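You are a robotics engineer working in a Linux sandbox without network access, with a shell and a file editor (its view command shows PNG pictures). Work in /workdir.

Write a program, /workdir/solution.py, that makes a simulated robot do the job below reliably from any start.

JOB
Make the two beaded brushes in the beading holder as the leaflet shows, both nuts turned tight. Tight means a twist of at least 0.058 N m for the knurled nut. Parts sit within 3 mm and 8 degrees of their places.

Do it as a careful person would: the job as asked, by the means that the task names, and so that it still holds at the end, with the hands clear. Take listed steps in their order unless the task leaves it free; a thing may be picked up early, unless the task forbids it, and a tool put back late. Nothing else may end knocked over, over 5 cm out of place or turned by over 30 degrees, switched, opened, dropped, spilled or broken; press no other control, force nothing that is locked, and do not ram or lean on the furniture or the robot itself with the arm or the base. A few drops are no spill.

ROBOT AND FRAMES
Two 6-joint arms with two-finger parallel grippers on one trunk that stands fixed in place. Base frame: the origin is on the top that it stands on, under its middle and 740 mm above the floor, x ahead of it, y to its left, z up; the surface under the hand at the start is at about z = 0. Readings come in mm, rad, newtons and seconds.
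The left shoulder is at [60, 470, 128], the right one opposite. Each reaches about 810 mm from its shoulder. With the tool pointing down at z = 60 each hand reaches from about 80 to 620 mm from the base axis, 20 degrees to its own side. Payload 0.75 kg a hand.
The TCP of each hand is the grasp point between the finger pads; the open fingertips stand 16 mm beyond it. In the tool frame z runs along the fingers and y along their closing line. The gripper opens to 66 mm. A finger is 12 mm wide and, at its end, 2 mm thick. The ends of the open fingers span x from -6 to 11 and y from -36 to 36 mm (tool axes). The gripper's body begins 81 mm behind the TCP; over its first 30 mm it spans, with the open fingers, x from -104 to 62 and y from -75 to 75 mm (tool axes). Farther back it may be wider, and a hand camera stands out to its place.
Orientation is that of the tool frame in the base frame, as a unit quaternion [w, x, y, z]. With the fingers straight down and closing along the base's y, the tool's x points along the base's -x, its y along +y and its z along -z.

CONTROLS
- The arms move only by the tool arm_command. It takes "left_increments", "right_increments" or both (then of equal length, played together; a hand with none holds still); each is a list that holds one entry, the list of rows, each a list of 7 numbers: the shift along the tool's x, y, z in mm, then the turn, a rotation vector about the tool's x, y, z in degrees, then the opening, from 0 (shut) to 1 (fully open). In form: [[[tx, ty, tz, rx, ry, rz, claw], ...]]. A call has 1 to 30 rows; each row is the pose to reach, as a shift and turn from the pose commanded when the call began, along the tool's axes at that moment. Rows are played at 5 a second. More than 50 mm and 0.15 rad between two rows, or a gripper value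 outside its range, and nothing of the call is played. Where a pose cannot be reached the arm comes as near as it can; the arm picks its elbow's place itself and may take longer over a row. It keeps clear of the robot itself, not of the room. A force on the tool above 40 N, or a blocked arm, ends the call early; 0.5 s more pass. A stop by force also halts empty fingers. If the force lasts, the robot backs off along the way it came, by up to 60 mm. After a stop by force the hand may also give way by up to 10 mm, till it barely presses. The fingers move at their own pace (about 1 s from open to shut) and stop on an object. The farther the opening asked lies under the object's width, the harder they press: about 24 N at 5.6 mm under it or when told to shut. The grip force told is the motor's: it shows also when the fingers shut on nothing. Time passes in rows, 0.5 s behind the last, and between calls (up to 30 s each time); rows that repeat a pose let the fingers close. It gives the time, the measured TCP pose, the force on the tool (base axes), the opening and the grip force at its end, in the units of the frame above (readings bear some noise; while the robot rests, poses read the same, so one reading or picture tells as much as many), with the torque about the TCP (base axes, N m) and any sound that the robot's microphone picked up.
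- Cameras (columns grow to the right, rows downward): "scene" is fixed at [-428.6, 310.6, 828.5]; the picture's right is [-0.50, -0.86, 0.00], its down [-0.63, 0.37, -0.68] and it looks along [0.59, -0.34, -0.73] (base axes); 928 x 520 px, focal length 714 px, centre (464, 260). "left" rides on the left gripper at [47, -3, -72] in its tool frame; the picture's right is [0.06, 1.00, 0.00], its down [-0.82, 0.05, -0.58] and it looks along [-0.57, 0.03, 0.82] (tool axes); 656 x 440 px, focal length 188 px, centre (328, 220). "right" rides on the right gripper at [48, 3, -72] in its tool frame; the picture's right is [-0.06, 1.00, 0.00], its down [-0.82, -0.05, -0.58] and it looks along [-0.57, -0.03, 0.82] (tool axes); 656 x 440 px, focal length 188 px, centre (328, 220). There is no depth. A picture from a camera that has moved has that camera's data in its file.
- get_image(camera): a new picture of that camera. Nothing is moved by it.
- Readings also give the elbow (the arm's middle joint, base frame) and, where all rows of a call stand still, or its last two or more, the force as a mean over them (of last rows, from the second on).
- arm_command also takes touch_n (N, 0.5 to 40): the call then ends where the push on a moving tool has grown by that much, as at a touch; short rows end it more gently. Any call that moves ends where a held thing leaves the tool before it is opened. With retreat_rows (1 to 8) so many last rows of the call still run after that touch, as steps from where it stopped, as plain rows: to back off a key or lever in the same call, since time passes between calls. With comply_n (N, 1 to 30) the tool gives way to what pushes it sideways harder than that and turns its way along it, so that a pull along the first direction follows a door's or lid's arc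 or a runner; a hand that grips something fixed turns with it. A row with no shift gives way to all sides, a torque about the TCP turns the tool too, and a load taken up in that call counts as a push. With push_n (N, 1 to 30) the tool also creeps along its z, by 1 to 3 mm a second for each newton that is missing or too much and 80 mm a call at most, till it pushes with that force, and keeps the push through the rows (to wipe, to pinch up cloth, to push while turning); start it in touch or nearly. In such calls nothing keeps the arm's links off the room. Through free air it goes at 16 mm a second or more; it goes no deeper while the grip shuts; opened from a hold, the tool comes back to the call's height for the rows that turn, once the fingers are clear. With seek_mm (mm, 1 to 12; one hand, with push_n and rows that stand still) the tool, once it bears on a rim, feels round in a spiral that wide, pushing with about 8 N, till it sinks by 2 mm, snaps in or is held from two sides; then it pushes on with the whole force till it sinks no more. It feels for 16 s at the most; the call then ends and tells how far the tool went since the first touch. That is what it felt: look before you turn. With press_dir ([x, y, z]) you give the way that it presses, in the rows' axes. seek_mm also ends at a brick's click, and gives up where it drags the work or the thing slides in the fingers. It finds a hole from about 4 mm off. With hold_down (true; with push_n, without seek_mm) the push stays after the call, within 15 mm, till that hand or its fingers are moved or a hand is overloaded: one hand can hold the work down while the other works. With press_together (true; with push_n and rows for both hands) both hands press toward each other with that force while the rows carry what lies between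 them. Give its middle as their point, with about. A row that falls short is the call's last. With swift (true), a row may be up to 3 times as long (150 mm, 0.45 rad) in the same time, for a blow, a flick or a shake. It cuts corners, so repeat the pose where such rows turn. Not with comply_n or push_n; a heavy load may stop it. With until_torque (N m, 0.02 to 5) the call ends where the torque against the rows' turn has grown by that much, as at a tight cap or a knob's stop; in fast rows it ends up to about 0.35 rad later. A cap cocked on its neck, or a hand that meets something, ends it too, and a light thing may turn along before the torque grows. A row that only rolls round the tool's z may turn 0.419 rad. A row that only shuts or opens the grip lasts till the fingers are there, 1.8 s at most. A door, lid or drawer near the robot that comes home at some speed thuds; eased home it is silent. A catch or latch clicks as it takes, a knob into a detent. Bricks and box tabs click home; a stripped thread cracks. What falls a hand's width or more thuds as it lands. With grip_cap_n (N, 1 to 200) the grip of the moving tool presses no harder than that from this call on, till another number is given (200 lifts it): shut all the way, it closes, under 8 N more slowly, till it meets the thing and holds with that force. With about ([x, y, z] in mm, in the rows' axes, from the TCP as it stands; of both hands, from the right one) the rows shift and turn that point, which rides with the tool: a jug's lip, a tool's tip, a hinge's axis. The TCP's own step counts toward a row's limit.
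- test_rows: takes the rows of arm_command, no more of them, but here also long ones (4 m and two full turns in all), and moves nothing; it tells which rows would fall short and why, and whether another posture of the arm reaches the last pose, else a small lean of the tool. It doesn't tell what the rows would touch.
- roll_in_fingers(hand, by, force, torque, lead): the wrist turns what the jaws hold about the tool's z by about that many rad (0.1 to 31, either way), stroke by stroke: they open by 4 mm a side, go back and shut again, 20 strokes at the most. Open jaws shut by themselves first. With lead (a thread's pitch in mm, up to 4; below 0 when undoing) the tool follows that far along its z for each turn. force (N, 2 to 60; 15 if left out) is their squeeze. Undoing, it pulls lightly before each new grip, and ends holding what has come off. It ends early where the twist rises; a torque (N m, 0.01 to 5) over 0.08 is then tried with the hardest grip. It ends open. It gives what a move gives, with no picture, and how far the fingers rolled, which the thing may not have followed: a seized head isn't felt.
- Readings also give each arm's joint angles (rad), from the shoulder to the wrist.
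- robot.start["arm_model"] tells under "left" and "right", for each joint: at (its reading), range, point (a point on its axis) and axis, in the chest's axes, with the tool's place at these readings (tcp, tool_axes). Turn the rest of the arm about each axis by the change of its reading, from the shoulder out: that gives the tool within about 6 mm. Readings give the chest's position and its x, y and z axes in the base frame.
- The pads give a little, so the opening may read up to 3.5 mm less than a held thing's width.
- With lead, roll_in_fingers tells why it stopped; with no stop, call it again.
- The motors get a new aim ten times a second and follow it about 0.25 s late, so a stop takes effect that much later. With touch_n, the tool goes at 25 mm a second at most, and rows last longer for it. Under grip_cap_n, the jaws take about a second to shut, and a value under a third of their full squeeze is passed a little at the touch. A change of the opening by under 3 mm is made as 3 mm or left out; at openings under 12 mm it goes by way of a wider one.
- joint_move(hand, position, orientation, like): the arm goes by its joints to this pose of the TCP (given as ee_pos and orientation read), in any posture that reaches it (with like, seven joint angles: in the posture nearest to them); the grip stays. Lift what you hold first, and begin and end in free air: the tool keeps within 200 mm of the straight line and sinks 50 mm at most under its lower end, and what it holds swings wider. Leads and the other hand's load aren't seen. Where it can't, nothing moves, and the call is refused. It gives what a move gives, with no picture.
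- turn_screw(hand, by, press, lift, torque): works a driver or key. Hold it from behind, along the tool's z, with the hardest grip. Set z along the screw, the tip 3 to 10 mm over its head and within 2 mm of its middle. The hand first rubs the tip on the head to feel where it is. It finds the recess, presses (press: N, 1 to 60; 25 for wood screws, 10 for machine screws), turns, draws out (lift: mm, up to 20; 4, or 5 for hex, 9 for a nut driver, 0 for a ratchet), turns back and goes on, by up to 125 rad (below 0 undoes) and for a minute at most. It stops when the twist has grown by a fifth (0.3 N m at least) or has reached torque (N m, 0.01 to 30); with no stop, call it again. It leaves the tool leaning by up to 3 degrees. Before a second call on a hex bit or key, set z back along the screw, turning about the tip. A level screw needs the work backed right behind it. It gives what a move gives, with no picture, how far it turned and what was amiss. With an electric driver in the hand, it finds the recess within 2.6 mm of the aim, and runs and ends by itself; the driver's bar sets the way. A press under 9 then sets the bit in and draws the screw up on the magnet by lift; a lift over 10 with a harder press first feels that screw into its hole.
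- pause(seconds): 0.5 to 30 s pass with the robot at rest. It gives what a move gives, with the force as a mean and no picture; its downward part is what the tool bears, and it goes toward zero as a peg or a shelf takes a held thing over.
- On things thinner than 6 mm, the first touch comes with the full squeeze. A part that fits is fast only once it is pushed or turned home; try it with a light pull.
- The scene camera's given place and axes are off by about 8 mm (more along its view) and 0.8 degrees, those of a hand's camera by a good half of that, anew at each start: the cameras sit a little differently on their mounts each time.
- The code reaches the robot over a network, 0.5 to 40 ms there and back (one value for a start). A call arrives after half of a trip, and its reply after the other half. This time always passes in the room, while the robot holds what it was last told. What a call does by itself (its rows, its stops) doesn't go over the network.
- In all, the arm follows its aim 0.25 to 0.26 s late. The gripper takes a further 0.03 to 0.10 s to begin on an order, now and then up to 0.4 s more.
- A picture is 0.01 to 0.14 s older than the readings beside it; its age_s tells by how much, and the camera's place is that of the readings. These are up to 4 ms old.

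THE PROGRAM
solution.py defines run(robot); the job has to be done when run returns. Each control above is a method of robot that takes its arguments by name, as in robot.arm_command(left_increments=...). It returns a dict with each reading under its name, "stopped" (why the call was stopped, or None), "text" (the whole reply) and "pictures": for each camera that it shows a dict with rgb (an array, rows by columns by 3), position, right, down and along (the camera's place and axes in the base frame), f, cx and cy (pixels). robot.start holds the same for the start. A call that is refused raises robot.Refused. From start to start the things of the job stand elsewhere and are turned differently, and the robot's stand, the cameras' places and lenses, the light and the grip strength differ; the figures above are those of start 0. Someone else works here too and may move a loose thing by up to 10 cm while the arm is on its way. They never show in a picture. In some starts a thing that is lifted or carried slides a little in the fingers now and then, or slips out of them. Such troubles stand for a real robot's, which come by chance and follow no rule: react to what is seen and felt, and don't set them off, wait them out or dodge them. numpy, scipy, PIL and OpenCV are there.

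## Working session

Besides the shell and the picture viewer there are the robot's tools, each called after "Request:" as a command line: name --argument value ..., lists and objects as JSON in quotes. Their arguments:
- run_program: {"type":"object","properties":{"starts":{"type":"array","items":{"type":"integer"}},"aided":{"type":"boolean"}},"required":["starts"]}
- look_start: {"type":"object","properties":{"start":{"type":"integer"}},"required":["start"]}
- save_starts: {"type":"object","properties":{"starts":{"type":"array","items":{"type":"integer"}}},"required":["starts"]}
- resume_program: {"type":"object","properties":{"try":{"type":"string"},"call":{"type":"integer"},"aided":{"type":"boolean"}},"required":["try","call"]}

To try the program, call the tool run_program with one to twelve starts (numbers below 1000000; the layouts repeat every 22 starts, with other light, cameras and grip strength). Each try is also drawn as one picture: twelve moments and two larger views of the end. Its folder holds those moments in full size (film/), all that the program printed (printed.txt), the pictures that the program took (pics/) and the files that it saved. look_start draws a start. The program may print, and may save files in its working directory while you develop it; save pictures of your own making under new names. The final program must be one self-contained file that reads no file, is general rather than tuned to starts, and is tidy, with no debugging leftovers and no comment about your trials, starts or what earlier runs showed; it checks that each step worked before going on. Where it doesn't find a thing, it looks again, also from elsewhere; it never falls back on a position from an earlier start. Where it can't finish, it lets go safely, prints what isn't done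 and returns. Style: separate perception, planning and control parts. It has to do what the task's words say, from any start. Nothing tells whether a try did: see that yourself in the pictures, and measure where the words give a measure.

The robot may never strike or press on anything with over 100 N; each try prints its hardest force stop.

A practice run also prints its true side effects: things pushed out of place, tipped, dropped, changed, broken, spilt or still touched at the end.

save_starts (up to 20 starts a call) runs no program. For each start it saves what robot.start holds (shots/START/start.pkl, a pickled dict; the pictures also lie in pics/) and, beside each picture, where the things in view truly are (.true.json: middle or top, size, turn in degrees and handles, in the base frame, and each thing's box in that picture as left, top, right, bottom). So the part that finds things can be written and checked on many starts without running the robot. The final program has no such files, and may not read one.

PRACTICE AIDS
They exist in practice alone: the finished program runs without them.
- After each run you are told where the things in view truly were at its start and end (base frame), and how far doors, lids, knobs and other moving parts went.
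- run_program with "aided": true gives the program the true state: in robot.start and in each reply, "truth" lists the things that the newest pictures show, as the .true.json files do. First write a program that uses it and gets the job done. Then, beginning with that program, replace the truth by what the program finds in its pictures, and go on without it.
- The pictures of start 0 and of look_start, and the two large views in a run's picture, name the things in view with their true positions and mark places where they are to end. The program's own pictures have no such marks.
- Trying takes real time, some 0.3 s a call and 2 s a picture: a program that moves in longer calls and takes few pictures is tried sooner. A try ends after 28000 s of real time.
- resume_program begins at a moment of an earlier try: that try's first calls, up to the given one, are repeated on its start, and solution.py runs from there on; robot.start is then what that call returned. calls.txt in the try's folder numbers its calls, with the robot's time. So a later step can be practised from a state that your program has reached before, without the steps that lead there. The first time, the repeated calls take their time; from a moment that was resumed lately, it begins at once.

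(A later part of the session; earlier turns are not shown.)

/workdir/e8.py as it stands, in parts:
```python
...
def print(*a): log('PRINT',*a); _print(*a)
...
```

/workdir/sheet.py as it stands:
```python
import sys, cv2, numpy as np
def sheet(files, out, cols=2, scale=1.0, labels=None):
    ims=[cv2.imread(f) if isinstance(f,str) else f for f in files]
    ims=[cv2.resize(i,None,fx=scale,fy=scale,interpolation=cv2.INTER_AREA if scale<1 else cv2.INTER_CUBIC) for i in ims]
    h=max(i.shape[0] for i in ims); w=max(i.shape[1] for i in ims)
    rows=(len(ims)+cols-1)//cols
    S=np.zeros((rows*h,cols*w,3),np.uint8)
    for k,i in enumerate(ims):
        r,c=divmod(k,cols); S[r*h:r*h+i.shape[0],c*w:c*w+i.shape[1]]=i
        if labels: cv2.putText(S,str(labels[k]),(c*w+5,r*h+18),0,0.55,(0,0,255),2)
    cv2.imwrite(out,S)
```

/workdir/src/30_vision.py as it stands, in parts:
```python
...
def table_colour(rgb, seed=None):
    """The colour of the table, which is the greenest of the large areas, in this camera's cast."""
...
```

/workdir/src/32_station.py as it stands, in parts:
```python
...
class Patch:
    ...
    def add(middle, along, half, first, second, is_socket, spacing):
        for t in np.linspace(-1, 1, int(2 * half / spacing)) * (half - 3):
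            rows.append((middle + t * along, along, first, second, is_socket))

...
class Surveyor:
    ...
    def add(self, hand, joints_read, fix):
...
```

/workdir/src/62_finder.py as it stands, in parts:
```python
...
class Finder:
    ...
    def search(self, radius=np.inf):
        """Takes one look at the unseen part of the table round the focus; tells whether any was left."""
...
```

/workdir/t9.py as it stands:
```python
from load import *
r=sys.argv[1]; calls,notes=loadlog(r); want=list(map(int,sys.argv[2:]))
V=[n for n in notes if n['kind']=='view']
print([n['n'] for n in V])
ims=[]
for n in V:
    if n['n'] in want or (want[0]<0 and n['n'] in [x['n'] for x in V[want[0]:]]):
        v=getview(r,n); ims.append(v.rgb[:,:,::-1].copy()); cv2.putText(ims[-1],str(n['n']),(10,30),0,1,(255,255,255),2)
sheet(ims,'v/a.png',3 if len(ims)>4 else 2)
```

```bash
cd /workdir && cat src/32_station.py && cat runs/033_start140/log.txt | cut -c1-200 | head -20 && python t9.py 033_start140 -12
```

```text
# ======================================================================================================
# PERCEPTION: the station, the leaflet and the cameras' true poses
# ======================================================================================================

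def rim(solid, margin, z, spacing=22.0):
    """Points round a block's outline, that far outside it, at a height."""
    half = np.add(solid.half[:2], margin)
    xs, ys = (np.linspace(-h, h, int(2 * h / spacing) + 2) for h in half)
    points = np.vstack([grid(xs, (-half[Y], half[Y]), z), grid((-half[X], half[X]), ys[1:-1], z)])
    return points + place(solid.pose) * (1, 1, 0)


def top_of(solid):
    return place(solid.pose)[Z] + solid.half[Z]


@dataclass
class Patch:
    """Points of a large thing or beside it, and how far each tint that shows there speaks for the thing."""
    points: np.ndarray
    weights: dict

    def evidence(self, view):
        return sum(weight * view.colours.are(tint).astype(np.float32) for tint, weight in self.weights.items())


def leaflet_patches():
    """The drawings of the holder on the leaflet, the paper round them, and the table at its foot."""
    drawings = np.array([(0, *drawing) for drawing in LEAFLET_DRAWINGS])
    middles, halves = drawings[:, :3], np.c_[np.ones(len(drawings)), drawings[:, 3:] / 2]
    inside = middles[:, None] + halves[:, None] * grid(0, (-0.7, 0, 0.7), (-0.5, 0.5))
    paper = grid(0, np.arange(-200, 201, 25), np.arange(6, 280, 26))
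    paper = paper[np.any(np.abs(paper[:, None] - middles) > halves + 5, axis=-1).all(axis=1)]
    foot = np.vstack([
        grid(-LEAFLET_DEPTH / 2 - np.array([6, 25]), np.linspace(-1, 1, 11) * LEAFLET_WIDTH / 2, 0),
        grid(-LEAFLET_DEPTH / 2 + np.array([0, 20, 40]), np.array([-1, 1]) * (LEAFLET_WIDTH / 2 + 6), 0)])
    return [Patch(carry(LEAFLET_FOOT, inside.reshape(-1, 3)), dict(wood=1, pale=-1, table=-1)),
            Patch(carry(LEAFLET_FOOT, paper), dict(pale=1, wood=-1, table=-1)), Patch(foot, dict(table=1, pale=-0.5))]


LEAFLET_PATCHES = leaflet_patches()
STATION_PATCHES = [
    Patch(np.vstack([rim(solid, -margin, top_of(solid)) for solid in WOODWORK for margin in (6, 22)]), dict(wood=1, table=-1)),
    Patch(np.vstack([rim(solid, 10, 0) for solid in WOODWORK]), dict(table=1, wood=-0.5))]


def find_on_table(view, patches, around, reach, swing, cell):
    """The pose of a large thing on the table, and the picture's support for it, from -1 to 1. The search
    spans +-reach and +-swing about a pose, in steps of a cell at first."""
    images, yaw_step = [patch.evidence(view) for patch in patches], cell / 150

    def support(image, points):
        return sample(image, view.project(carry(around, points)))

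    def marks(trials):
        poses = on_table(*trials.T)
        return np.mean([support(image, carry(poses, patch.points)).mean(axis=-1) for patch, image in zip(patches, images)], axis=0)

    cells = np.arange(-45, 46) * cell
    plane = grid(cells, cells, 0).reshape(len(cells), len(cells), 3)
    layers = [(support(image, plane + z * UP) / len(patch.points), patch.points[patch.points[:, Z] == z])
              for patch, image in zip(patches, images) for z in np.unique(patch.points[:, Z])]
    rough = []
    for yaw in np.arange(-swing, swing + 1e-6, yaw_step):
        total = sum(np.roll(layer, (-round(x / cell), -round(y / cell)), axis=(0, 1))
                    for layer, points in layers for x, y, _ in carry(turn(Z, yaw), points))
        total[length(plane) > reach] = -np.inf
        rough.append((total.max(), *plane.reshape(-1, 3)[np.argmax(total), :2], yaw))
    fine = []
    for _, *best in sorted(rough)[-4:]:
        for size in (0.6, 0.3, 0.15, 0.07):
            trials = best + grid(*[np.arange(-2, 3)] * 3) * (cell, cell, yaw_step) * size
            scores = marks(trials)
            best = trials[scores > scores.max() - 5e-4].mean(axis=0)
        fine.append((scores.max(), *best))
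    score, *best = max(fine)
    return around @ on_table(*best), score


def find_station(scene):
    return find_on_table(scene, STATION_PATCHES, np.eye(4), 450, np.pi, 20.0)


def find_leaflet(scene, station):
    """The leaflet's pose in the station's frame; it stands behind the station and faces it."""
    scene = scene.seen_from(station)
    fix = fix_camera(scene, scene.pose, SCENE_CAMERA_SPREAD, True)
    return find_on_table(replace(scene, pose=fix.pose) if fix else scene, LEAFLET_PATCHES, shift(270), 230, 40 * DEG, 10.0)


def floor_under(station, spot):
    """The height of the table or the woodwork at a place."""
    local = carry(inverse(station), [spot])[0]
    return max([0.0] + [top_of(solid) for solid in WOODWORK if np.all(np.abs(local - place(solid.pose))[:2] < solid.half[:2])])


def station_edges():
    """Points on the woodwork's edges and the sockets' rims: places, directions, the normals of the
    two faces that meet there, and whether each is on a socket."""
    rows, axes = [], np.eye(3)

    def add(middle, along, half, first, second, is_socket, spacing):
        for t in np.linspace(-1, 1, int(2 * half / spacing)) * (half - 3):
            rows.append((middle + t * along, along, first, second, is_socket))

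    for solid, k, u, v in itertools.product(WOODWORK, (X, Y, Z), (-1, 1), (-1, 1)):
        i, j = (k + 1) % 3, (k + 2) % 3
        middle = place(solid.pose) + axes[i] * u * solid.half[i] + axes[j] * v * solid.half[j]
        add(middle, axes[k], solid.half[k], axes[i] * u, axes[j] * v, False, 6 if solid is HOLDER else 10)
    for y, k, u in itertools.product(SOCKET_Y.values(), (X, Y), (-1, 1)):
        middle = (0, y, HOLDER_TOP) + axes[1 - k] * u * SOCKET_SIZE[1 - k] / 2
        add(middle, axes[k], SOCKET_SIZE[k] / 2, UP, -axes[1 - k] * u, True, 4)
    return [np.array(column) for column in zip(*rows)]


STATION_EDGES = station_edges()


def match_station(view, camera, reach, open_sockets):
    """Edge points of the station with the pixels and normals at which the picture shows them.
    The camera's pose is given in the station's frame."""
    points, along, first, second, is_socket = STATION_EDGES
    facing = [np.sum((place(camera) - points) * normal, axis=1) > 0 for normal in (first, second)]
    pixels = view.project(points, camera)
    seen = np.where(is_socket, facing[0] & open_sockets, facing[0] != facing[1]) & view.shows(pixels, 5)
    if not seen.any():
        return points[seen], pixels[seen], pixels[seen]
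    points, pixels, is_socket = points[seen], pixels[seen], is_socket[seen, None]
    outward = second[seen] + np.where(is_socket, 0, first[seen])
    normals = unit(view.project(points + 0.1 * along[seen], camera) - pixels)[:, ::-1] * (-1, 1)
    normals *= np.sign(np.sum((view.project(points + 0.1 * outward, camera) - pixels) * normals, axis=1))[:, None]
    offsets, (inner, before, after, outer) = profiles(view, pixels, normals, reach)
    drop, red_inside, red_outside = before - after, chroma(inner)[..., 0], chroma(outer)[..., 0]
    into_socket = (red_outside > 0.15) & (outer.sum(axis=-1) < 0.75 * inner.sum(axis=-1))
    onto_table = (red_outside < 0.13) & (outer.mean(axis=-1) > 32)
    found = best_edges(offsets, np.where(is_socket, drop.mean(axis=-1), drop[..., 0] - drop[..., 1]),
                       (red_inside > 0.2) & np.where(is_socket, into_socket, onto_table), 3.0)
    good = np.isfinite(found)
    return points[good], (pixels + found[:, None] * normals)[good], normals[good]


def rough_camera(view, camera, covariance):
    """The nudge, among those likely, that lays the woodwork best over the wood in the picture."""
    images = [cv2.GaussianBlur(patch.evidence(view), (0, 0), 1.5) for patch in STATION_PATCHES]
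    random, mean, spread = np.random.default_rng(0), np.zeros(6), covariance
    for _ in range(7):
        trials = random.multivariate_normal(mean, spread, 500)
        marks = sum(sample(image, view.project(patch.points, camera @ nudge(trials))).sum(axis=-1)
                    for patch, image in zip(STATION_PATCHES, images))
        marks -= 0.5 * np.sum(trials @ np.linalg.inv(covariance) * trials, axis=1)
        best = trials[np.argsort(marks)[-40:]]
        mean, spread = best.mean(axis=0), 1.5 * np.cov(best.T) + 1e-3 * covariance
    return mean


@dataclass
class Fix:
    """A hand camera's pose in the station's frame, measured in one picture."""
    pose: np.ndarray
    covariance: np.ndarray


def fix_camera(view, camera, covariance, open_sockets):
    """Measures the camera's pose from the station's edges, starting at a guess; None if it can't."""
    rough = np.trace(covariance[3:, 3:]) > (0.8 * DEG) ** 2
    values, prior = rough_camera(view, camera, covariance) if rough else np.zeros(6), np.linalg.inv(covariance)
    for reach in (9, 6, 4, 2.5, 2) if rough else (5, 3, 2):
        points, pixels, normals = match_station(view, camera @ nudge(values), reach, open_sockets)
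        if len(points) < 25:
            return None
        values, errors, (information, pull) = robust_fit(
            lambda v: np.sum((view.project(points, camera @ nudge(v)) - pixels) * normals, axis=-1),
            values, prior, 0.25 * reach)
    if np.mean(np.abs(errors) < 0.8) < 0.7:
        return None
    spread = np.linalg.inv(information + 0.01 * prior)
    return Fix(camera @ nudge(spread @ (pull + 0.01 * prior @ values)), spread)


SCENE_CAMERA_SPREAD = np.diag(np.r_[[6.0] * 3, [0.5 * DEG] * 3] ** 2)
CAMERA_JITTER = np.diag(np.r_[[0.3] * 3, [0.08 * DEG] * 3] ** 2)


class Surveyor:
    """Finds the station's pose and the arms' calibrations together, from fixes of the hand cameras."""
    STATION_SPREAD = np.array([20.0, 20.0, 2.5 * DEG])

    def __init__(self, station, calibrations):
        self.guess, self.calibrations, self.fixes = station, calibrations, []
        self.spread = np.concatenate([self.STATION_SPREAD] + [Calibration.SPREAD] * len(calibrations))
        self.values, self.covariance = np.zeros(len(self.spread)), np.diag(self.spread ** 2)

    def station(self, values=None):
        values = self.values if values is None else values
        return self.guess @ on_table(values[..., 0], values[..., 1], values[..., 2])

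    def share(self, hand):
        first = 3 + len(Calibration.SPREAD) * list(self.calibrations).index(hand)
        return slice(first, first + len(Calibration.SPREAD))

    def camera(self, hand, joints_read, values):
        """A camera's pose in the station's frame."""
        own = values[..., self.share(hand)]
        return inverse(self.station(values)) @ self.calibrations[hand].camera(joints_read, own)

    def expect(self, hand, joints_read):
        """Where the camera should be, and how surely."""
        pose = self.camera(hand, joints_read, self.values)
        _, jacobian = slopes(lambda v: gap(pose, self.camera(hand, joints_read, v)), self.values)
        return pose, jacobian @ self.covariance @ jacobian.T + CAMERA_JITTER

    def add(self, hand, joints_read, fix):
        self.fixes.append((hand, joints_read, fix))
        for _ in range(3):
            information, pull = np.diag(self.spread ** -2), -self.values / self.spread ** 2
            for hand, joints_read, fix in self.fixes:
                error, jacobian = slopes(lambda v: gap(fix.pose, self.camera(hand, joints_read, v)), self.values)
                weight = np.linalg.inv(fix.covariance + CAMERA_JITTER)
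                if self.count(hand) > 3 and fix is not self.fixes[-1][2]:
                    weight /= 1 + error @ weight @ error / 40
                information += jacobian.T @ weight @ jacobian
                pull -= jacobian.T @ weight @ error
            self.covariance = np.linalg.inv(information)
            self.values = self.values + self.covariance @ pull
        for hand, calibration in self.calibrations.items():
            calibration.adopt(self.values[self.share(hand)])

    def count(self, hand):
        return sum(entry[0] == hand for entry in self.fixes)
[65 104s] PRINT Giving up: the right camera can't make out the holder.
[66 106s] PRINT Not done: pink blush brush (left); brown contour brush (right); pink round bead (left); teal cube bead (right); gold disc bead (left); yellow barrel bead (right); white cube bead (left
[6, 8, 10, 12, 14, 16, 18, 20, 22, 24, 27, 29, 31, 33, 35, 37, 39, 41, 43, 45, 47, 49, 51, 53, 55, 57, 59, 61, 63, 65]
```

View /workdir/v/a.png

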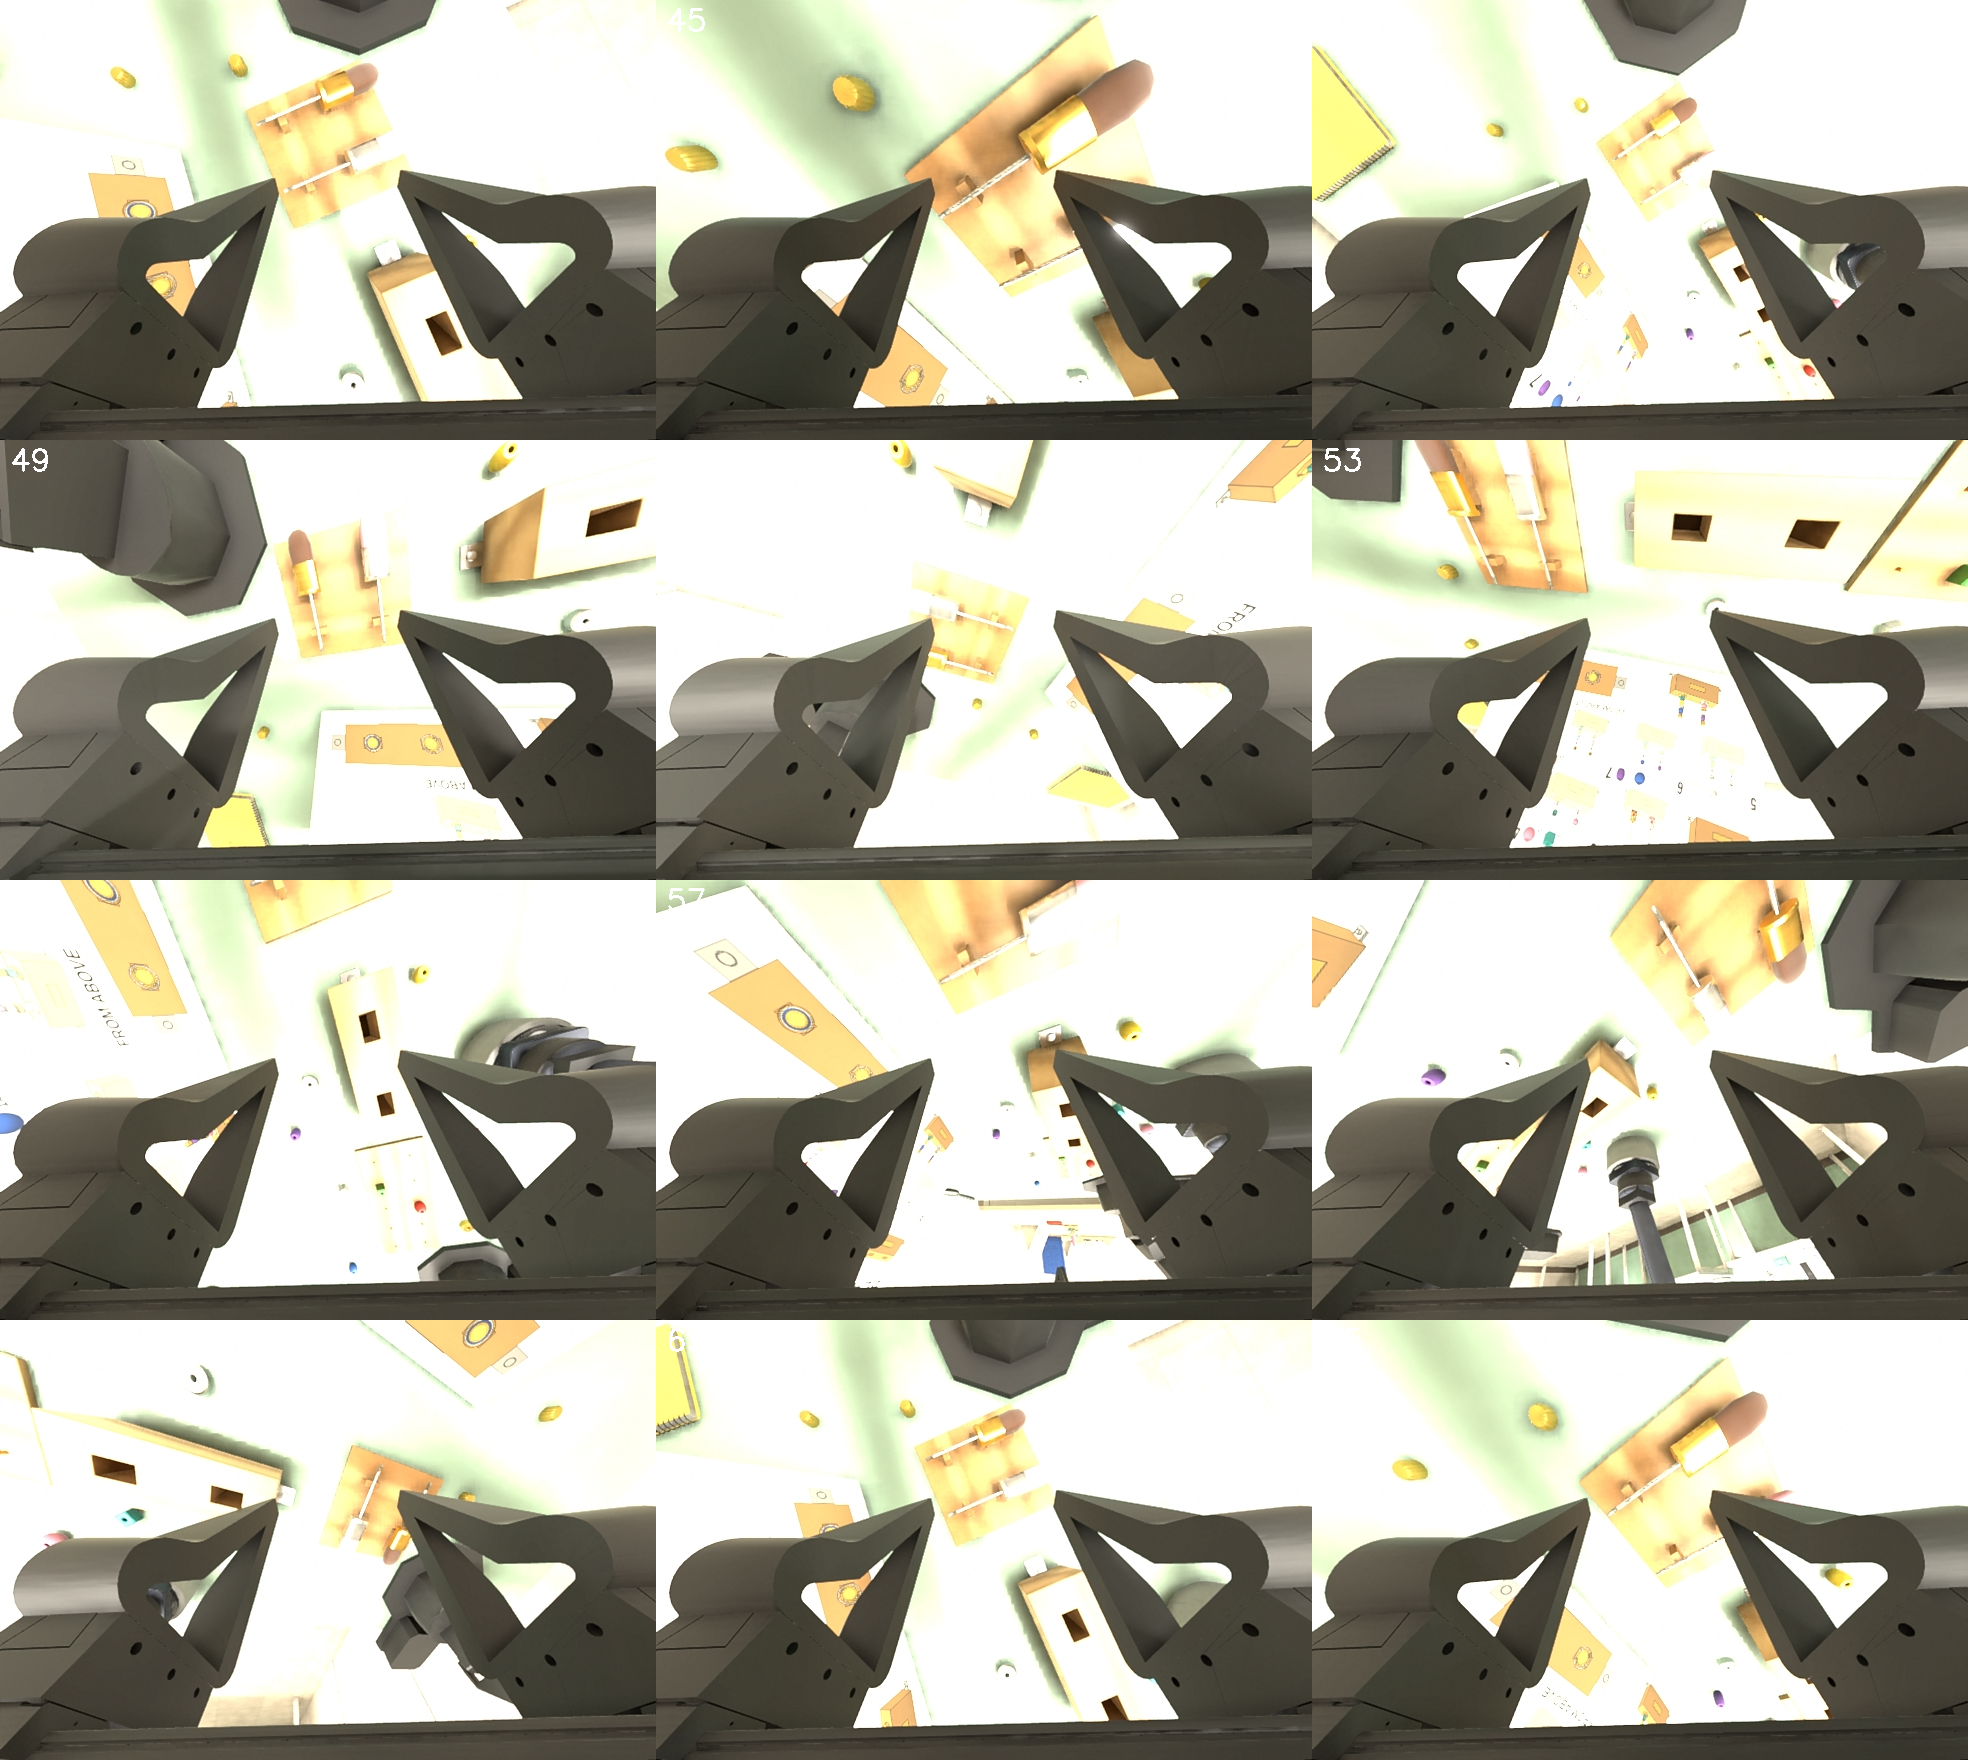

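```bash
cd /workdir && ls runs/033_start140/pics | head -20; cat > t67.py <<'E'
from load import *
import os
d='runs/033_start140/pics/'
fs=sorted(glob.glob(d+'*.png'))
ims=[cv2.resize(cv2.imread(f),(656,440)) for f in fs[:6]]+[cv2.imread(f) for f in fs if 'right' in f][1:4]
sheet(ims,'v/a.png',3)
for f in fs[:40]:
    im=cv2.imread(f); print(os.path.basename(f),im.mean().round(),np.percentile(im.mean(2),[10,50,75,90]),(im.min(2)>250).mean().round(2))
E
python t67.py
```

```text
000_left.json
000_left.png
000_right.json
000_right.png
000_scene.json
000_scene.png
001_scene.json
001_scene.png
007_left.json
007_left.png
010_left.json
010_left.png
012_left.json
012_left.png
015_left.json
015_left.png
017_left.json
017_left.png
020_left.json
020_left.png
000_left.png 99.0 [ 23.67 127.33 143.33 154.33] 0.0
000_right.png 172.0 [ 54.67 223.33 254.33 255.  ] 0.32
000_scene.png 109.0 [ 39.67 119.67 142.   157.33] 0.0
001_scene.png 109.0 [ 39.67 119.67 142.   157.33] 0.0
007_left.png 103.0 [ 24.67 125.   141.33 156.33] 0.0
010_left.png 94.0 [ 24.   116.67 140.33 155.33] 0.0
012_left.png 102.0 [ 22.   121.67 150.67 165.67] 0.0
015_left.png 96.0 [ 23.   111.33 132.   151.67] 0.0
017_left.png 90.0 [ 22.67 110.   131.   143.33] 0.0
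020_left.png 90.0 [ 20.67 110.67 132.33 139.33] 0.0
022_left.png 99.0 [ 23.33 114.67 148.67 166.33] 0.0
025_left.png 103.0 [ 23.33 121.33 154.67 164.67] 0.0
028_left.png 104.0 [ 24.67 126.67 144.   156.  ] 0.0
030_left.png 102.0 [ 23.33 123.67 145.67 154.  ] 0.0
034_right.png 172.0 [ 57.67 227.67 254.67 255.  ] 0.34
037_right.png 157.0 [ 56.67 131.67 251.   255.  ] 0.22
039_right.png 187.0 [ 69.   249.67 255.   255.  ] 0.48
042_right.png 175.0 [ 62.67 227.67 254.33 255.  ] 0.3
044_right.png 174.0 [ 60.   227.33 254.67 255.  ] 0.37
047_right.png 171.0 [ 56.   209.   254.67 255.  ] 0.39
049_right.png 161.0 [ 58.67 171.67 254.67 255.  ] 0.33
052_right.png 176.0 [ 62.   227.67 255.   255.  ] 0.42
055_right.png 174.0 [ 59.67 220.67 254.67 255.  ] 0.37
057_right.png 165.0 [ 50.67 196.67 254.   255.  ] 0.27
059_right.png 176.0 [ 64. 235. 255. 255.] 0.4
062_right.png 162.0 [ 61.67 141.67 254.   255.  ] 0.28
064_right.png 187.0 [ 70.67 252.   255.   255.  ] 0.49
067_right.png 173.0 [ 60.   224.33 254.   255.  ] 0.28
069_right.png 176.0 [ 63.   237.33 255.   255.  ] 0.4
072_right.png 175.0 [ 56.67 231.67 255.   255.  ] 0.41
074_right.png 160.0 [ 59.33 166.67 254.67 255.  ] 0.33
077_right.png 176.0 [ 61.33 233.33 254.67 255.  ] 0.39
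080_right.png 173.0 [ 60.33 220.   254.67 255.  ] 0.37
082_right.png 177.0 [ 58.67 230.67 254.67 255.  ] 0.38
```

View /workdir/v/a.png

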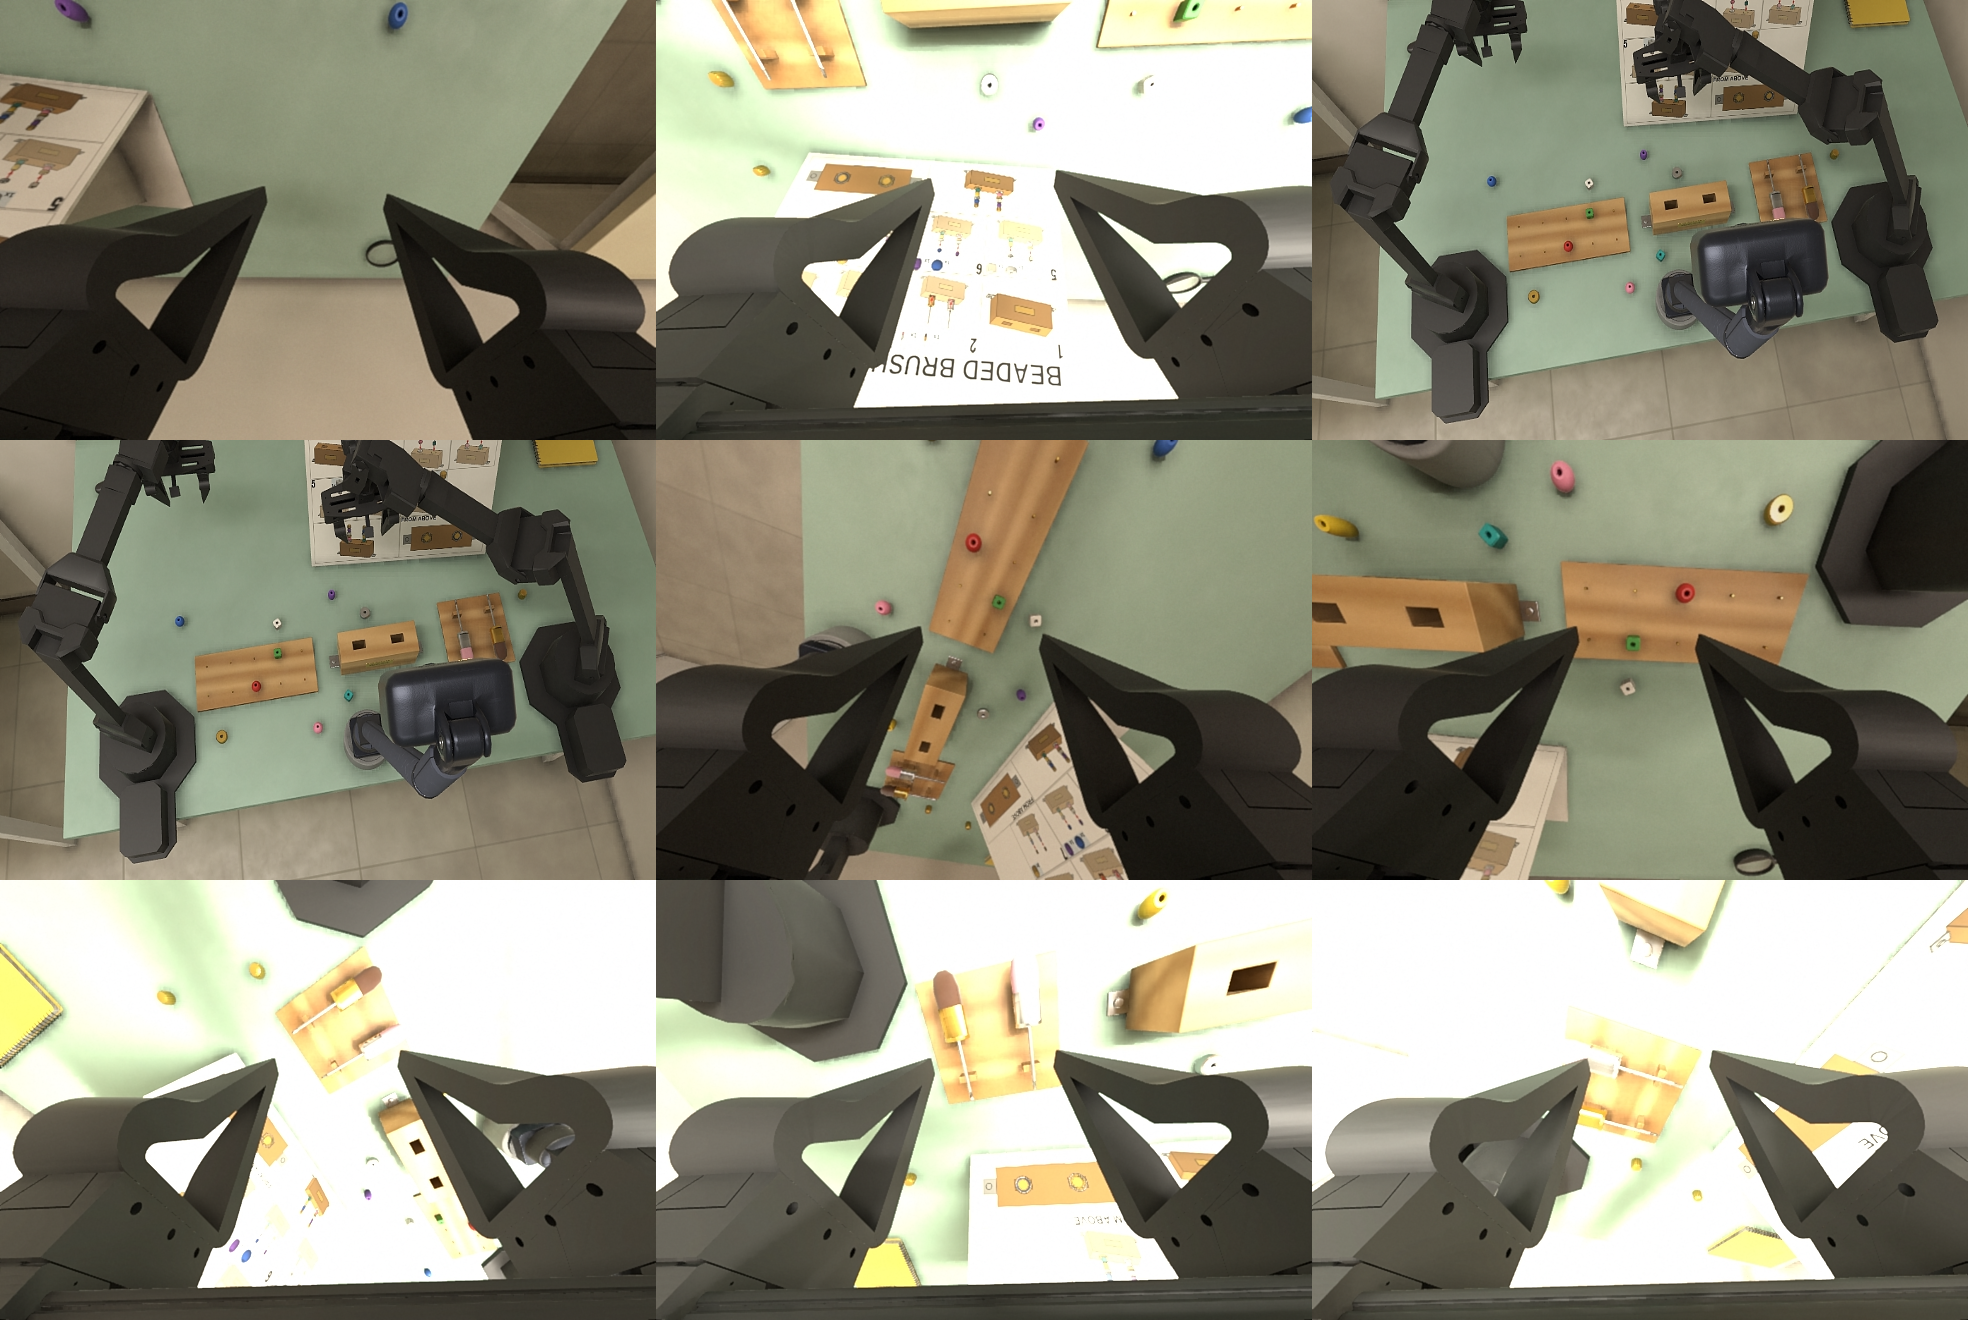

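```bash
cd /workdir && cat > t68.py <<'E'
from load import *
import os,re
S={}
for d in glob.glob('shots/*')+glob.glob('runs/*'):
    s=int(re.search(r'(\d+)$',d)[1])
    fs={c:glob.glob(d+f'/pics/000_{c}.png') for c in('left','right','scene')}
    if all(fs.values()) and (s not in S or 'shots' in d): S[s]=fs
rows=[]
for s,fs in sorted(S.items()):
    r=[s,s%22]
    for c in fs:
        im=cv2.imread(fs[c][0])[:,:,::-1]; r+=[table_colour(im.copy())[1],(im[...,1]>250).mean()*100,np.median(im[380:420,20:120])]
    rows.append(r)
rows=np.array(rows); print(len(rows))
for k,n in((2,'left'),(5,'right'),(8,'scene')):
    print(n,np.percentile(rows[:,k],[0,5,25,50,75,95,100])); print(rows[np.argsort(-rows[:,k])[:8]].round(0)); print(rows[np.argsort(rows[:,k])[:3]].round(0))
print(rows[rows[:,1]==8].round(0))
E
python t68.py
```

```text
127
left [127.  135.  151.5 161.  171.5 200.5 225. ]
[[122.  12. 225.  17.  41. 169.   0.  32. 166.   0. 155.]
 [222.   2. 216.   3.  35. 184.   0.  37. 195.   4. 219.]
 [259.  17. 216.   3.  37. 189.   4.  44. 156.   0. 175.]
 [266.   2. 213.  11.  46. 177.   8.  48. 165.   0. 139.]
 [260.  18. 205.   9.  44. 174.   0.  33. 193.   0. 188.]
 [ 11.  11. 203.   2.  34. 146.   0.  31. 158.   0. 129.]
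 [281.  17. 202.   6.  45. 162.   0.  30. 187.  22. 254.]
 [ 44.   0. 197.   0.  38. 156.   0.  25. 164.   0.  53.]]
[[285.  21. 127.   0.  25. 138.   0.  30. 146.   1. 203.]
 [124.  14. 128.   0.  24. 141.   0.  22. 126.   0. 174.]
 [  0.   0. 130.   0.  25. 150.   0.  33. 152.   0. 100.]]
right [110.  127.  136.  148.  164.  182.4 247. ]
[[265.   1. 196.   2.  38. 247.  32.  53. 159.   0.  90.]
 [140.   8. 148.   0.  24. 245.  49.  56. 150.   0. 117.]
 [259.  17. 216.   3.  37. 189.   4.  44. 156.   0. 175.]
 [134.   2. 181.   0.  33. 189.   0.  34. 155.   0. 183.]
 [222.   2. 216.   3.  35. 184.   0.  37. 195.   4. 219.]
 [284.  20. 154.   0.  31. 184.   0.  38. 167.   0.  61.]
 [220.   0. 161.   0.  28. 183.   0.  39. 155.   0.  52.]
 [228.   8. 180.   0.  28. 181.   0.  32. 184.   0. 184.]]
[[127.  17. 135.   0.  23. 110.   0.  20. 129.   0. 153.]
 [112.   2. 167.   0.  33. 118.   0. 131. 120.   0. 139.]
 [ 24.   2. 166.   0.  28. 121.   0.  20. 144.   0. 145.]]
scene [103.  121.3 134.  145.  154.5 169.7 195. ]
[[222.   2. 216.   3.  35. 184.   0.  37. 195.   4. 219.]
 [260.  18. 205.   9.  44. 174.   0.  33. 193.   0. 188.]
 [281.  17. 202.   6.  45. 162.   0.  30. 187.  22. 254.]
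 [228.   8. 180.   0.  28. 181.   0.  32. 184.   0. 184.]
 [279.  15. 138.   0.  23. 157.   0.  28. 175.   0. 197.]
 [241.  21. 169.   0.  38. 178.   0.  39. 173.   0. 171.]
 [ 12.  12. 194.   0.  31. 172.   0.  29. 170.   0. 165.]
 [ 22.   0. 151.   0.  22. 132.   0. 111. 169.   0.  58.]]
[[248.   6. 161.   0.  24. 152.   0.  27. 103.   0.  96.]
 [139.   7. 177.   0.  38. 136.   0.  29. 115.   0. 175.]
 [232.  12. 146.   0.  23. 144.   0.  27. 118.   0. 116.]]
[[  8.   8. 156.   0.  28. 169.   0. 176. 135.   0.  73.]
 [118.   8. 146.   0.  24. 140.   0.  26. 122.   0. 114.]
 [140.   8. 148.   0.  24. 245.  49.  56. 150.   0. 117.]
 [228.   8. 180.   0.  28. 181.   0.  32. 184.   0. 184.]
 [250.   8. 154.   0.  21. 129.   0.  20. 130.   0. 121.]
 [272.   8. 162.   0.  28. 153.   0.  31. 147.   0. 107.]]
```

```bash
cd /workdir && cat > t69.py <<'E'
from load import *
ims=[cv2.imread(f'shots/{s}/pics/000_{c}.png') if s not in(122,) else cv2.imread(f'runs/032_start{s}/pics/000_{c}.png') for s,c in((265,'right'),(265,'left'),(122,'left'),(266,'left'))]
sheet(ims,'v/a.png',2)
im=cv2.imread('runs/033_start140/pics/034_right.png')[:,:,::-1]
for y in range(20,180,12): print([tuple(int(v) for v in im[y,x]) for x in range(100,300,25)])
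im=cv2.imread('runs/033_start140/pics/037_right.png')[:,:,::-1]
print()
for y in range(70,150,10): print([tuple(int(v) for v in im[y,x]) for x in (300,330,350,380,400,430,500,540,560,590)])
im=cv2.imread('runs/033_start140/pics/012_left.png')[:,:,::-1]; print(table_colour(im.copy()))
E
python t69.py
```

```text
[(255, 255, 236), (242, 255, 215), (217, 240, 190), (215, 236, 189), (227, 251, 201), (255, 255, 249), (255, 255, 255), (254, 255, 242)]
[(255, 255, 245), (248, 255, 221), (225, 249, 199), (213, 235, 187), (222, 244, 196), (255, 255, 244), (255, 254, 255), (255, 255, 255)]
[(255, 255, 250), (255, 255, 230), (232, 255, 206), (215, 238, 189), (221, 243, 195), (255, 255, 235), (255, 255, 255), (255, 255, 255)]
[(255, 255, 254), (254, 255, 240), (240, 255, 213), (218, 240, 190), (221, 245, 195), (249, 254, 223), (255, 255, 255), (255, 255, 255)]
[(255, 254, 255), (255, 255, 251), (247, 255, 222), (220, 244, 195), (224, 247, 197), (241, 255, 216), (255, 255, 252), (255, 255, 255)]
[(255, 255, 255), (255, 255, 255), (255, 255, 232), (230, 255, 204), (224, 247, 197), (241, 255, 216), (234, 254, 213), (255, 255, 253)]
[(255, 255, 255), (255, 255, 255), (254, 255, 246), (236, 255, 211), (222, 244, 196), (241, 254, 215), (221, 203, 126), (255, 255, 248)]
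[(255, 255, 254), (255, 255, 255), (253, 254, 249), (236, 255, 212), (222, 246, 197), (243, 255, 218), (246, 255, 223), (255, 255, 252)]
[(255, 255, 253), (255, 255, 255), (254, 255, 253), (209, 222, 174), (226, 251, 201), (235, 254, 211), (255, 255, 234), (255, 255, 252)]
[(254, 255, 246), (255, 255, 255), (254, 254, 254), (235, 253, 216), (234, 254, 209), (229, 254, 204), (255, 255, 234), (245, 255, 225)]
[(255, 255, 241), (255, 255, 247), (255, 255, 254), (255, 255, 255), (246, 254, 223), (228, 253, 202), (255, 255, 235), (241, 254, 220)]
[(255, 255, 232), (255, 255, 238), (255, 255, 245), (254, 255, 253), (255, 255, 236), (232, 255, 207), (255, 255, 241), (255, 255, 253)]
[(243, 255, 218), (248, 255, 222), (251, 255, 227), (255, 254, 233), (255, 255, 234), (235, 255, 212), (254, 255, 232), (254, 255, 255)]
[(228, 252, 203), (229, 253, 203), (230, 255, 206), (231, 254, 206), (222, 246, 198), (172, 179, 153), (235, 255, 213), (255, 255, 253)]

[(255, 255, 255), (255, 255, 255), (255, 255, 255), (255, 254, 255), (255, 254, 253), (255, 254, 255), (255, 255, 255), (255, 254, 211), (255, 255, 236), (255, 255, 230)]
[(254, 254, 254), (255, 255, 255), (255, 255, 248), (255, 255, 248), (255, 255, 248), (255, 255, 255), (201, 165, 108), (254, 254, 228), (254, 255, 227), (254, 254, 238)]
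[(255, 255, 255), (255, 255, 217), (253, 224, 158), (254, 255, 254), (254, 254, 246), (255, 255, 255), (220, 174, 104), (255, 255, 245), (255, 255, 249), (61, 35, 10)]
[(255, 255, 210), (255, 254, 208), (237, 187, 128), (255, 255, 255), (253, 253, 238), (255, 255, 255), (201, 155, 90), (254, 255, 255), (255, 254, 255), (73, 44, 16)]
[(196, 145, 113), (255, 255, 201), (187, 148, 104), (254, 253, 253), (254, 254, 206), (254, 254, 254), (190, 143, 82), (255, 255, 249), (255, 254, 247), (155, 123, 80)]
[(204, 148, 113), (255, 252, 174), (192, 148, 103), (255, 255, 255), (253, 254, 215), (255, 255, 255), (210, 162, 94), (255, 255, 232), (255, 255, 230), (254, 255, 229)]
[(255, 255, 240), (255, 253, 173), (234, 184, 129), (255, 255, 255), (254, 254, 224), (255, 255, 255), (214, 166, 97), (255, 255, 213), (255, 255, 219), (255, 255, 225)]
[(253, 253, 148), (255, 255, 195), (254, 203, 143), (255, 254, 253), (254, 253, 211), (255, 255, 255), (217, 168, 99), (255, 255, 210), (255, 255, 212), (250, 253, 200)]
[147. 154. 127.]
```

View /workdir/v/a.png

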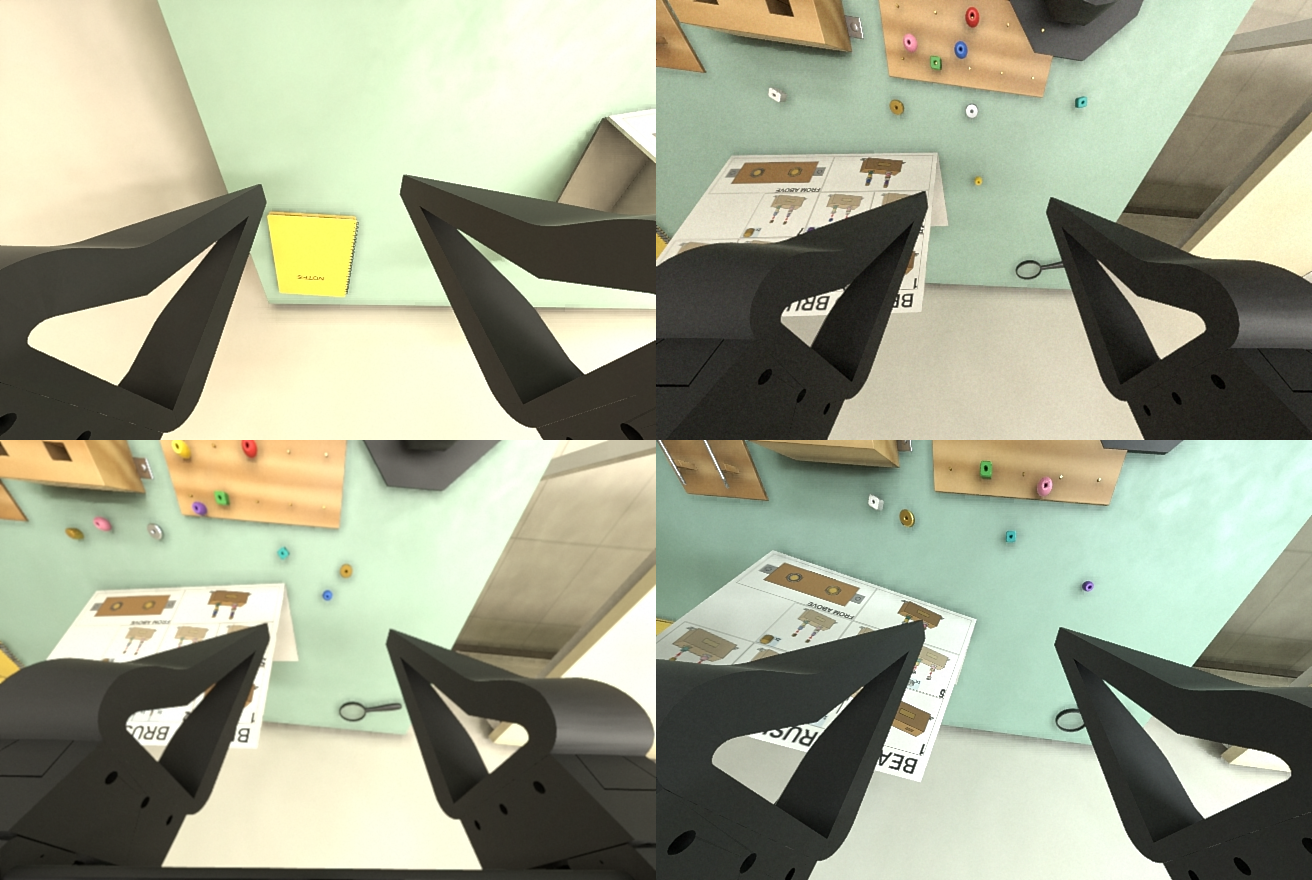

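```bash
cd /workdir && python - <<'E'
import glob,json,re,collections
for pat in('shots/*','runs/*'):
    F=collections.defaultdict(set)
    for d in glob.glob(pat):
        s=int(re.search(r'(\d+)$',d)[1])
        for c in('left','right'):
            try: j=json.load(open(d+f'/pics/000_{c}.json'))
            except Exception: continue
            F[round(j.get('f') or j.get('focal_px') or 0)].add(s)
    print(pat,{k:(len(v),sorted(v)[:14]) for k,v in sorted(F.items())})
print(open('runs/033_start140/pics/034_right.json').read()[:600])
E
sed -n 1,60p runs/033_start130/log.txt | cut -c1-175
```

```text
shots/* {188: (102, [0, 1, 2, 3, 4, 5, 6, 7, 8, 9, 10, 11, 12, 13])}
runs/* {188: (55, [0, 1, 2, 3, 4, 5, 6, 7, 8, 9, 10, 11, 12, 13])}
{"position": [155.7, -307.5, 290.3], "right": [-0.8175, 0.5759, -0.0024], "down": [0.5192, 0.7388, 0.4297], "along": [0.2492, 0.3501, -0.903], "f": 187.7, "cx": 328.0, "cy": 220.0, "age_s": 0.124}
[45 72s] stock [('brown contour brush', [161.0, -322.0, 26.0], 0.75), ('pink blush brush', [160.0, -246.0, 26.0], 0.66), ('pink round bead', [264.0, -41.0, 9.0], 1.18), ('red 
[45 72s] search False [161. -49.   0.] 0.46
[47 82s] inspect white cube bead [ 82. -23.   8.] -> white cube bead [ 82.1 -23.    7.9] q 1.00 no truth
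[47 82s] == white cube bead left cost 60 None take [ 88.2 -22.7  17.6] yaw 3 slant 12 put [284.2 116.3  17.6] yaw 45 slant 12
[51 94s] again None None
[51 94s] PRINT Trouble with the white cube bead: the white cube bead isn't where it was.
[55 98s] search True [ 88. -24.  61.] 0.14
[58 106s] search True [ 88. -24.  61.] 0.22
[60 108s] search True [ 88. -24.  61.] 0.29
[62 110s] search True [ 88. -24.  61.] 0.3
[62 110s] search False [ 88. -24.  61.] 0.3
[65 118s] inspect white cube bead [49. 46.  8.] -> white cube bead [49.2 46.1  7.9] q 0.97 no truth
[65 118s] == white cube bead left cost 57 None take [51.  49.3 20. ] yaw -120 slant 35 put [ 42.9 152.7  20.1] yaw -150 slant 35
[68 126s] again white cube bead [49.3 45.8  7.9] o 0.82 b 1.00 no truth [ 0.1 -0.3  0.   0.  -0.  -2.7]
[69 126s] PRINT Trouble with the white cube bead: the way down isn't free.
[71 130s] search False [ 88. -24.  61.] 0.35
[73 136s] inspect white cube bead [49. 46.  8.] -> white cube bead [48.9 45.5  7.9] q 1.10 no truth
[73 136s] == white cube bead left cost 69 None take [55.9 50.  20.1] yaw 15 slant 20 put [283.7 119.3  20.1] yaw 45 slant 20
[77 149s] again white cube bead [49.3 46.1  7.9] o 0.69 b 1.00 no truth [ 0.6 -0.4  0.  -0.   0.   0.7]
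[78 149s] PRINT Trouble with the white cube bead: the way down isn't free.
[80 152s] search False [ 88. -24.  61.] 0.39
[82 156s] inspect white cube bead [49. 46.  8.] -> white cube bead [49.  46.4  7.9] q 1.00 no truth
[82 156s] == white cube bead left cost 73 None take [54.5 49.1 22.7] yaw 180 slant 36 put [281.9 117.8  22.7] yaw -135 slant 36
[85 166s] again white cube bead [48.5 46.4  7.9] o 0.63 b 1.00 no truth [-0.1  0.5  0.  -0.   0.   3.8]
[86 166s] PRINT Trouble with the white cube bead: the way down isn't free.
[88 169s] search False [ 88. -24.  61.] 0.39
[90 175s] inspect white cube bead [48. 46.  8.] -> white cube bead [48.9 45.6  7.9] q 1.12 no truth
[90 175s] == white cube bead left cost 82 None take [51.6 55.4 19.5] yaw 60 slant 27 put [285.  120.7  19.5] yaw 45 slant 27
[93 188s] TEXT arm_command left hand out of reach, approached as far as the arm can: row 16 (row 16: the arm would meet the robot's body; short by 3.0 mm and 0.07 rad)
[93 188s] PRINT Trouble with the white cube bead: out of reach.
[95 191s] search False [ 88. -24.  61.] 0.39
[95 191s] CHECKPOINT prep call 95
[95 191s] CHECKPOINT left0 call 95
[99 199s] inspect pink blush brush [ 160. -246.   26.] -> pink blush brush [ 159.5 -245.8   25.7] q 0.59 no truth
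[99 199s] == pink blush brush right cost 14 left take [ 190.3 -245.6   31.7] yaw -1 slant 28 put [166.5  -7.   98.4] yaw 176 slant 62
[101 201s] again pink blush brush [ 159.7 -246.1   25.6] o 0.58 b 0.00 no truth [ 0.  -0.3  0.2 -0.2  0.2  0. ]
[106 205s] grip 0.0 2.4
[107 205s] held [-0.  -0.5 -1.6  0.3 -0.4 -0.8] w 2.4 blind: no truth
[109 207s] held [-0.1 -0.5 -1.8 -0.6 -0.9 -1.4] w 2.4 blind: no truth
[112 216s] held [-0.9 -0.2 -0.6  0.6  0.7 -0.8] w 2.4 blind: no truth
[119 224s] PROBE pink blush brush True [-0.1  0.5 22.7] 2.4
[123 228s] mounted left 0 False no truth
[125 234s] mounted left 0 True no truth
[125 234s] CHECKPOINT right0 call 125
[127 239s] inspect brown contour brush [ 161. -322.   26.] -> brown contour brush [ 160.  -321.6   26.2] q 0.76 no truth
[127 239s] == brown contour brush right cost 10 right take [ 190.8 -321.7   32.1] yaw 1 slant 28 put [154.8 -90.6  98.4] yaw 0 slant 62
[130 246s] again brown contour brush [ 160.6 -322.2   26.5] o 0.61 b 0.00 no truth [-0.3 -0.6  0.5 -0.  -0.1  0. ]
[134 249s] grip 0.0 2.4
[135 249s] held [-0.7 -0.3 -1.1  0.5 -1.7 -0.3] w 2.4 blind: no truth
[137 251s] held [-0.7 -0.3 -0.7  0.1 -1.7 -0.6] w 2.4 blind: no truth
[140 257s] held [-0.2 -0.5  2.7 -0.3  1.  -0.5] w 2.4 blind: no truth
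[142 261s] PROBE brown contour brush True [ 1.5 -0.8 21.6] 3.8
[146 266s] mounted right 0 False no truth
[148 271s] mounted right 0 True no truth
[148 271s] CHECKPOINT left1 call 148
[150 273s] inspect pink round bead [264. -41.   9.] -> pink round bead [263.4 -40.7   9. ] q 1.16 no truth
[150 273s] == pink round bead right cost 0 left take [265.4 -44.1  19. ] yaw -60 slant 0 put [163.3  -9.4  91. ] yaw -45 slant 0
[152 276s] again pink round bead [263.5 -40.6   9. ] o 0.88 b 1.00 no truth [ 0.1  0.1  0.  -0.  -0.   0. ]
[156 281s] grip 0.0 19.4
[157 281s] held [ 0.5 -0.1 -0.2 -0.  -1.3 -0. ] w 19.4 blind: no truth
```

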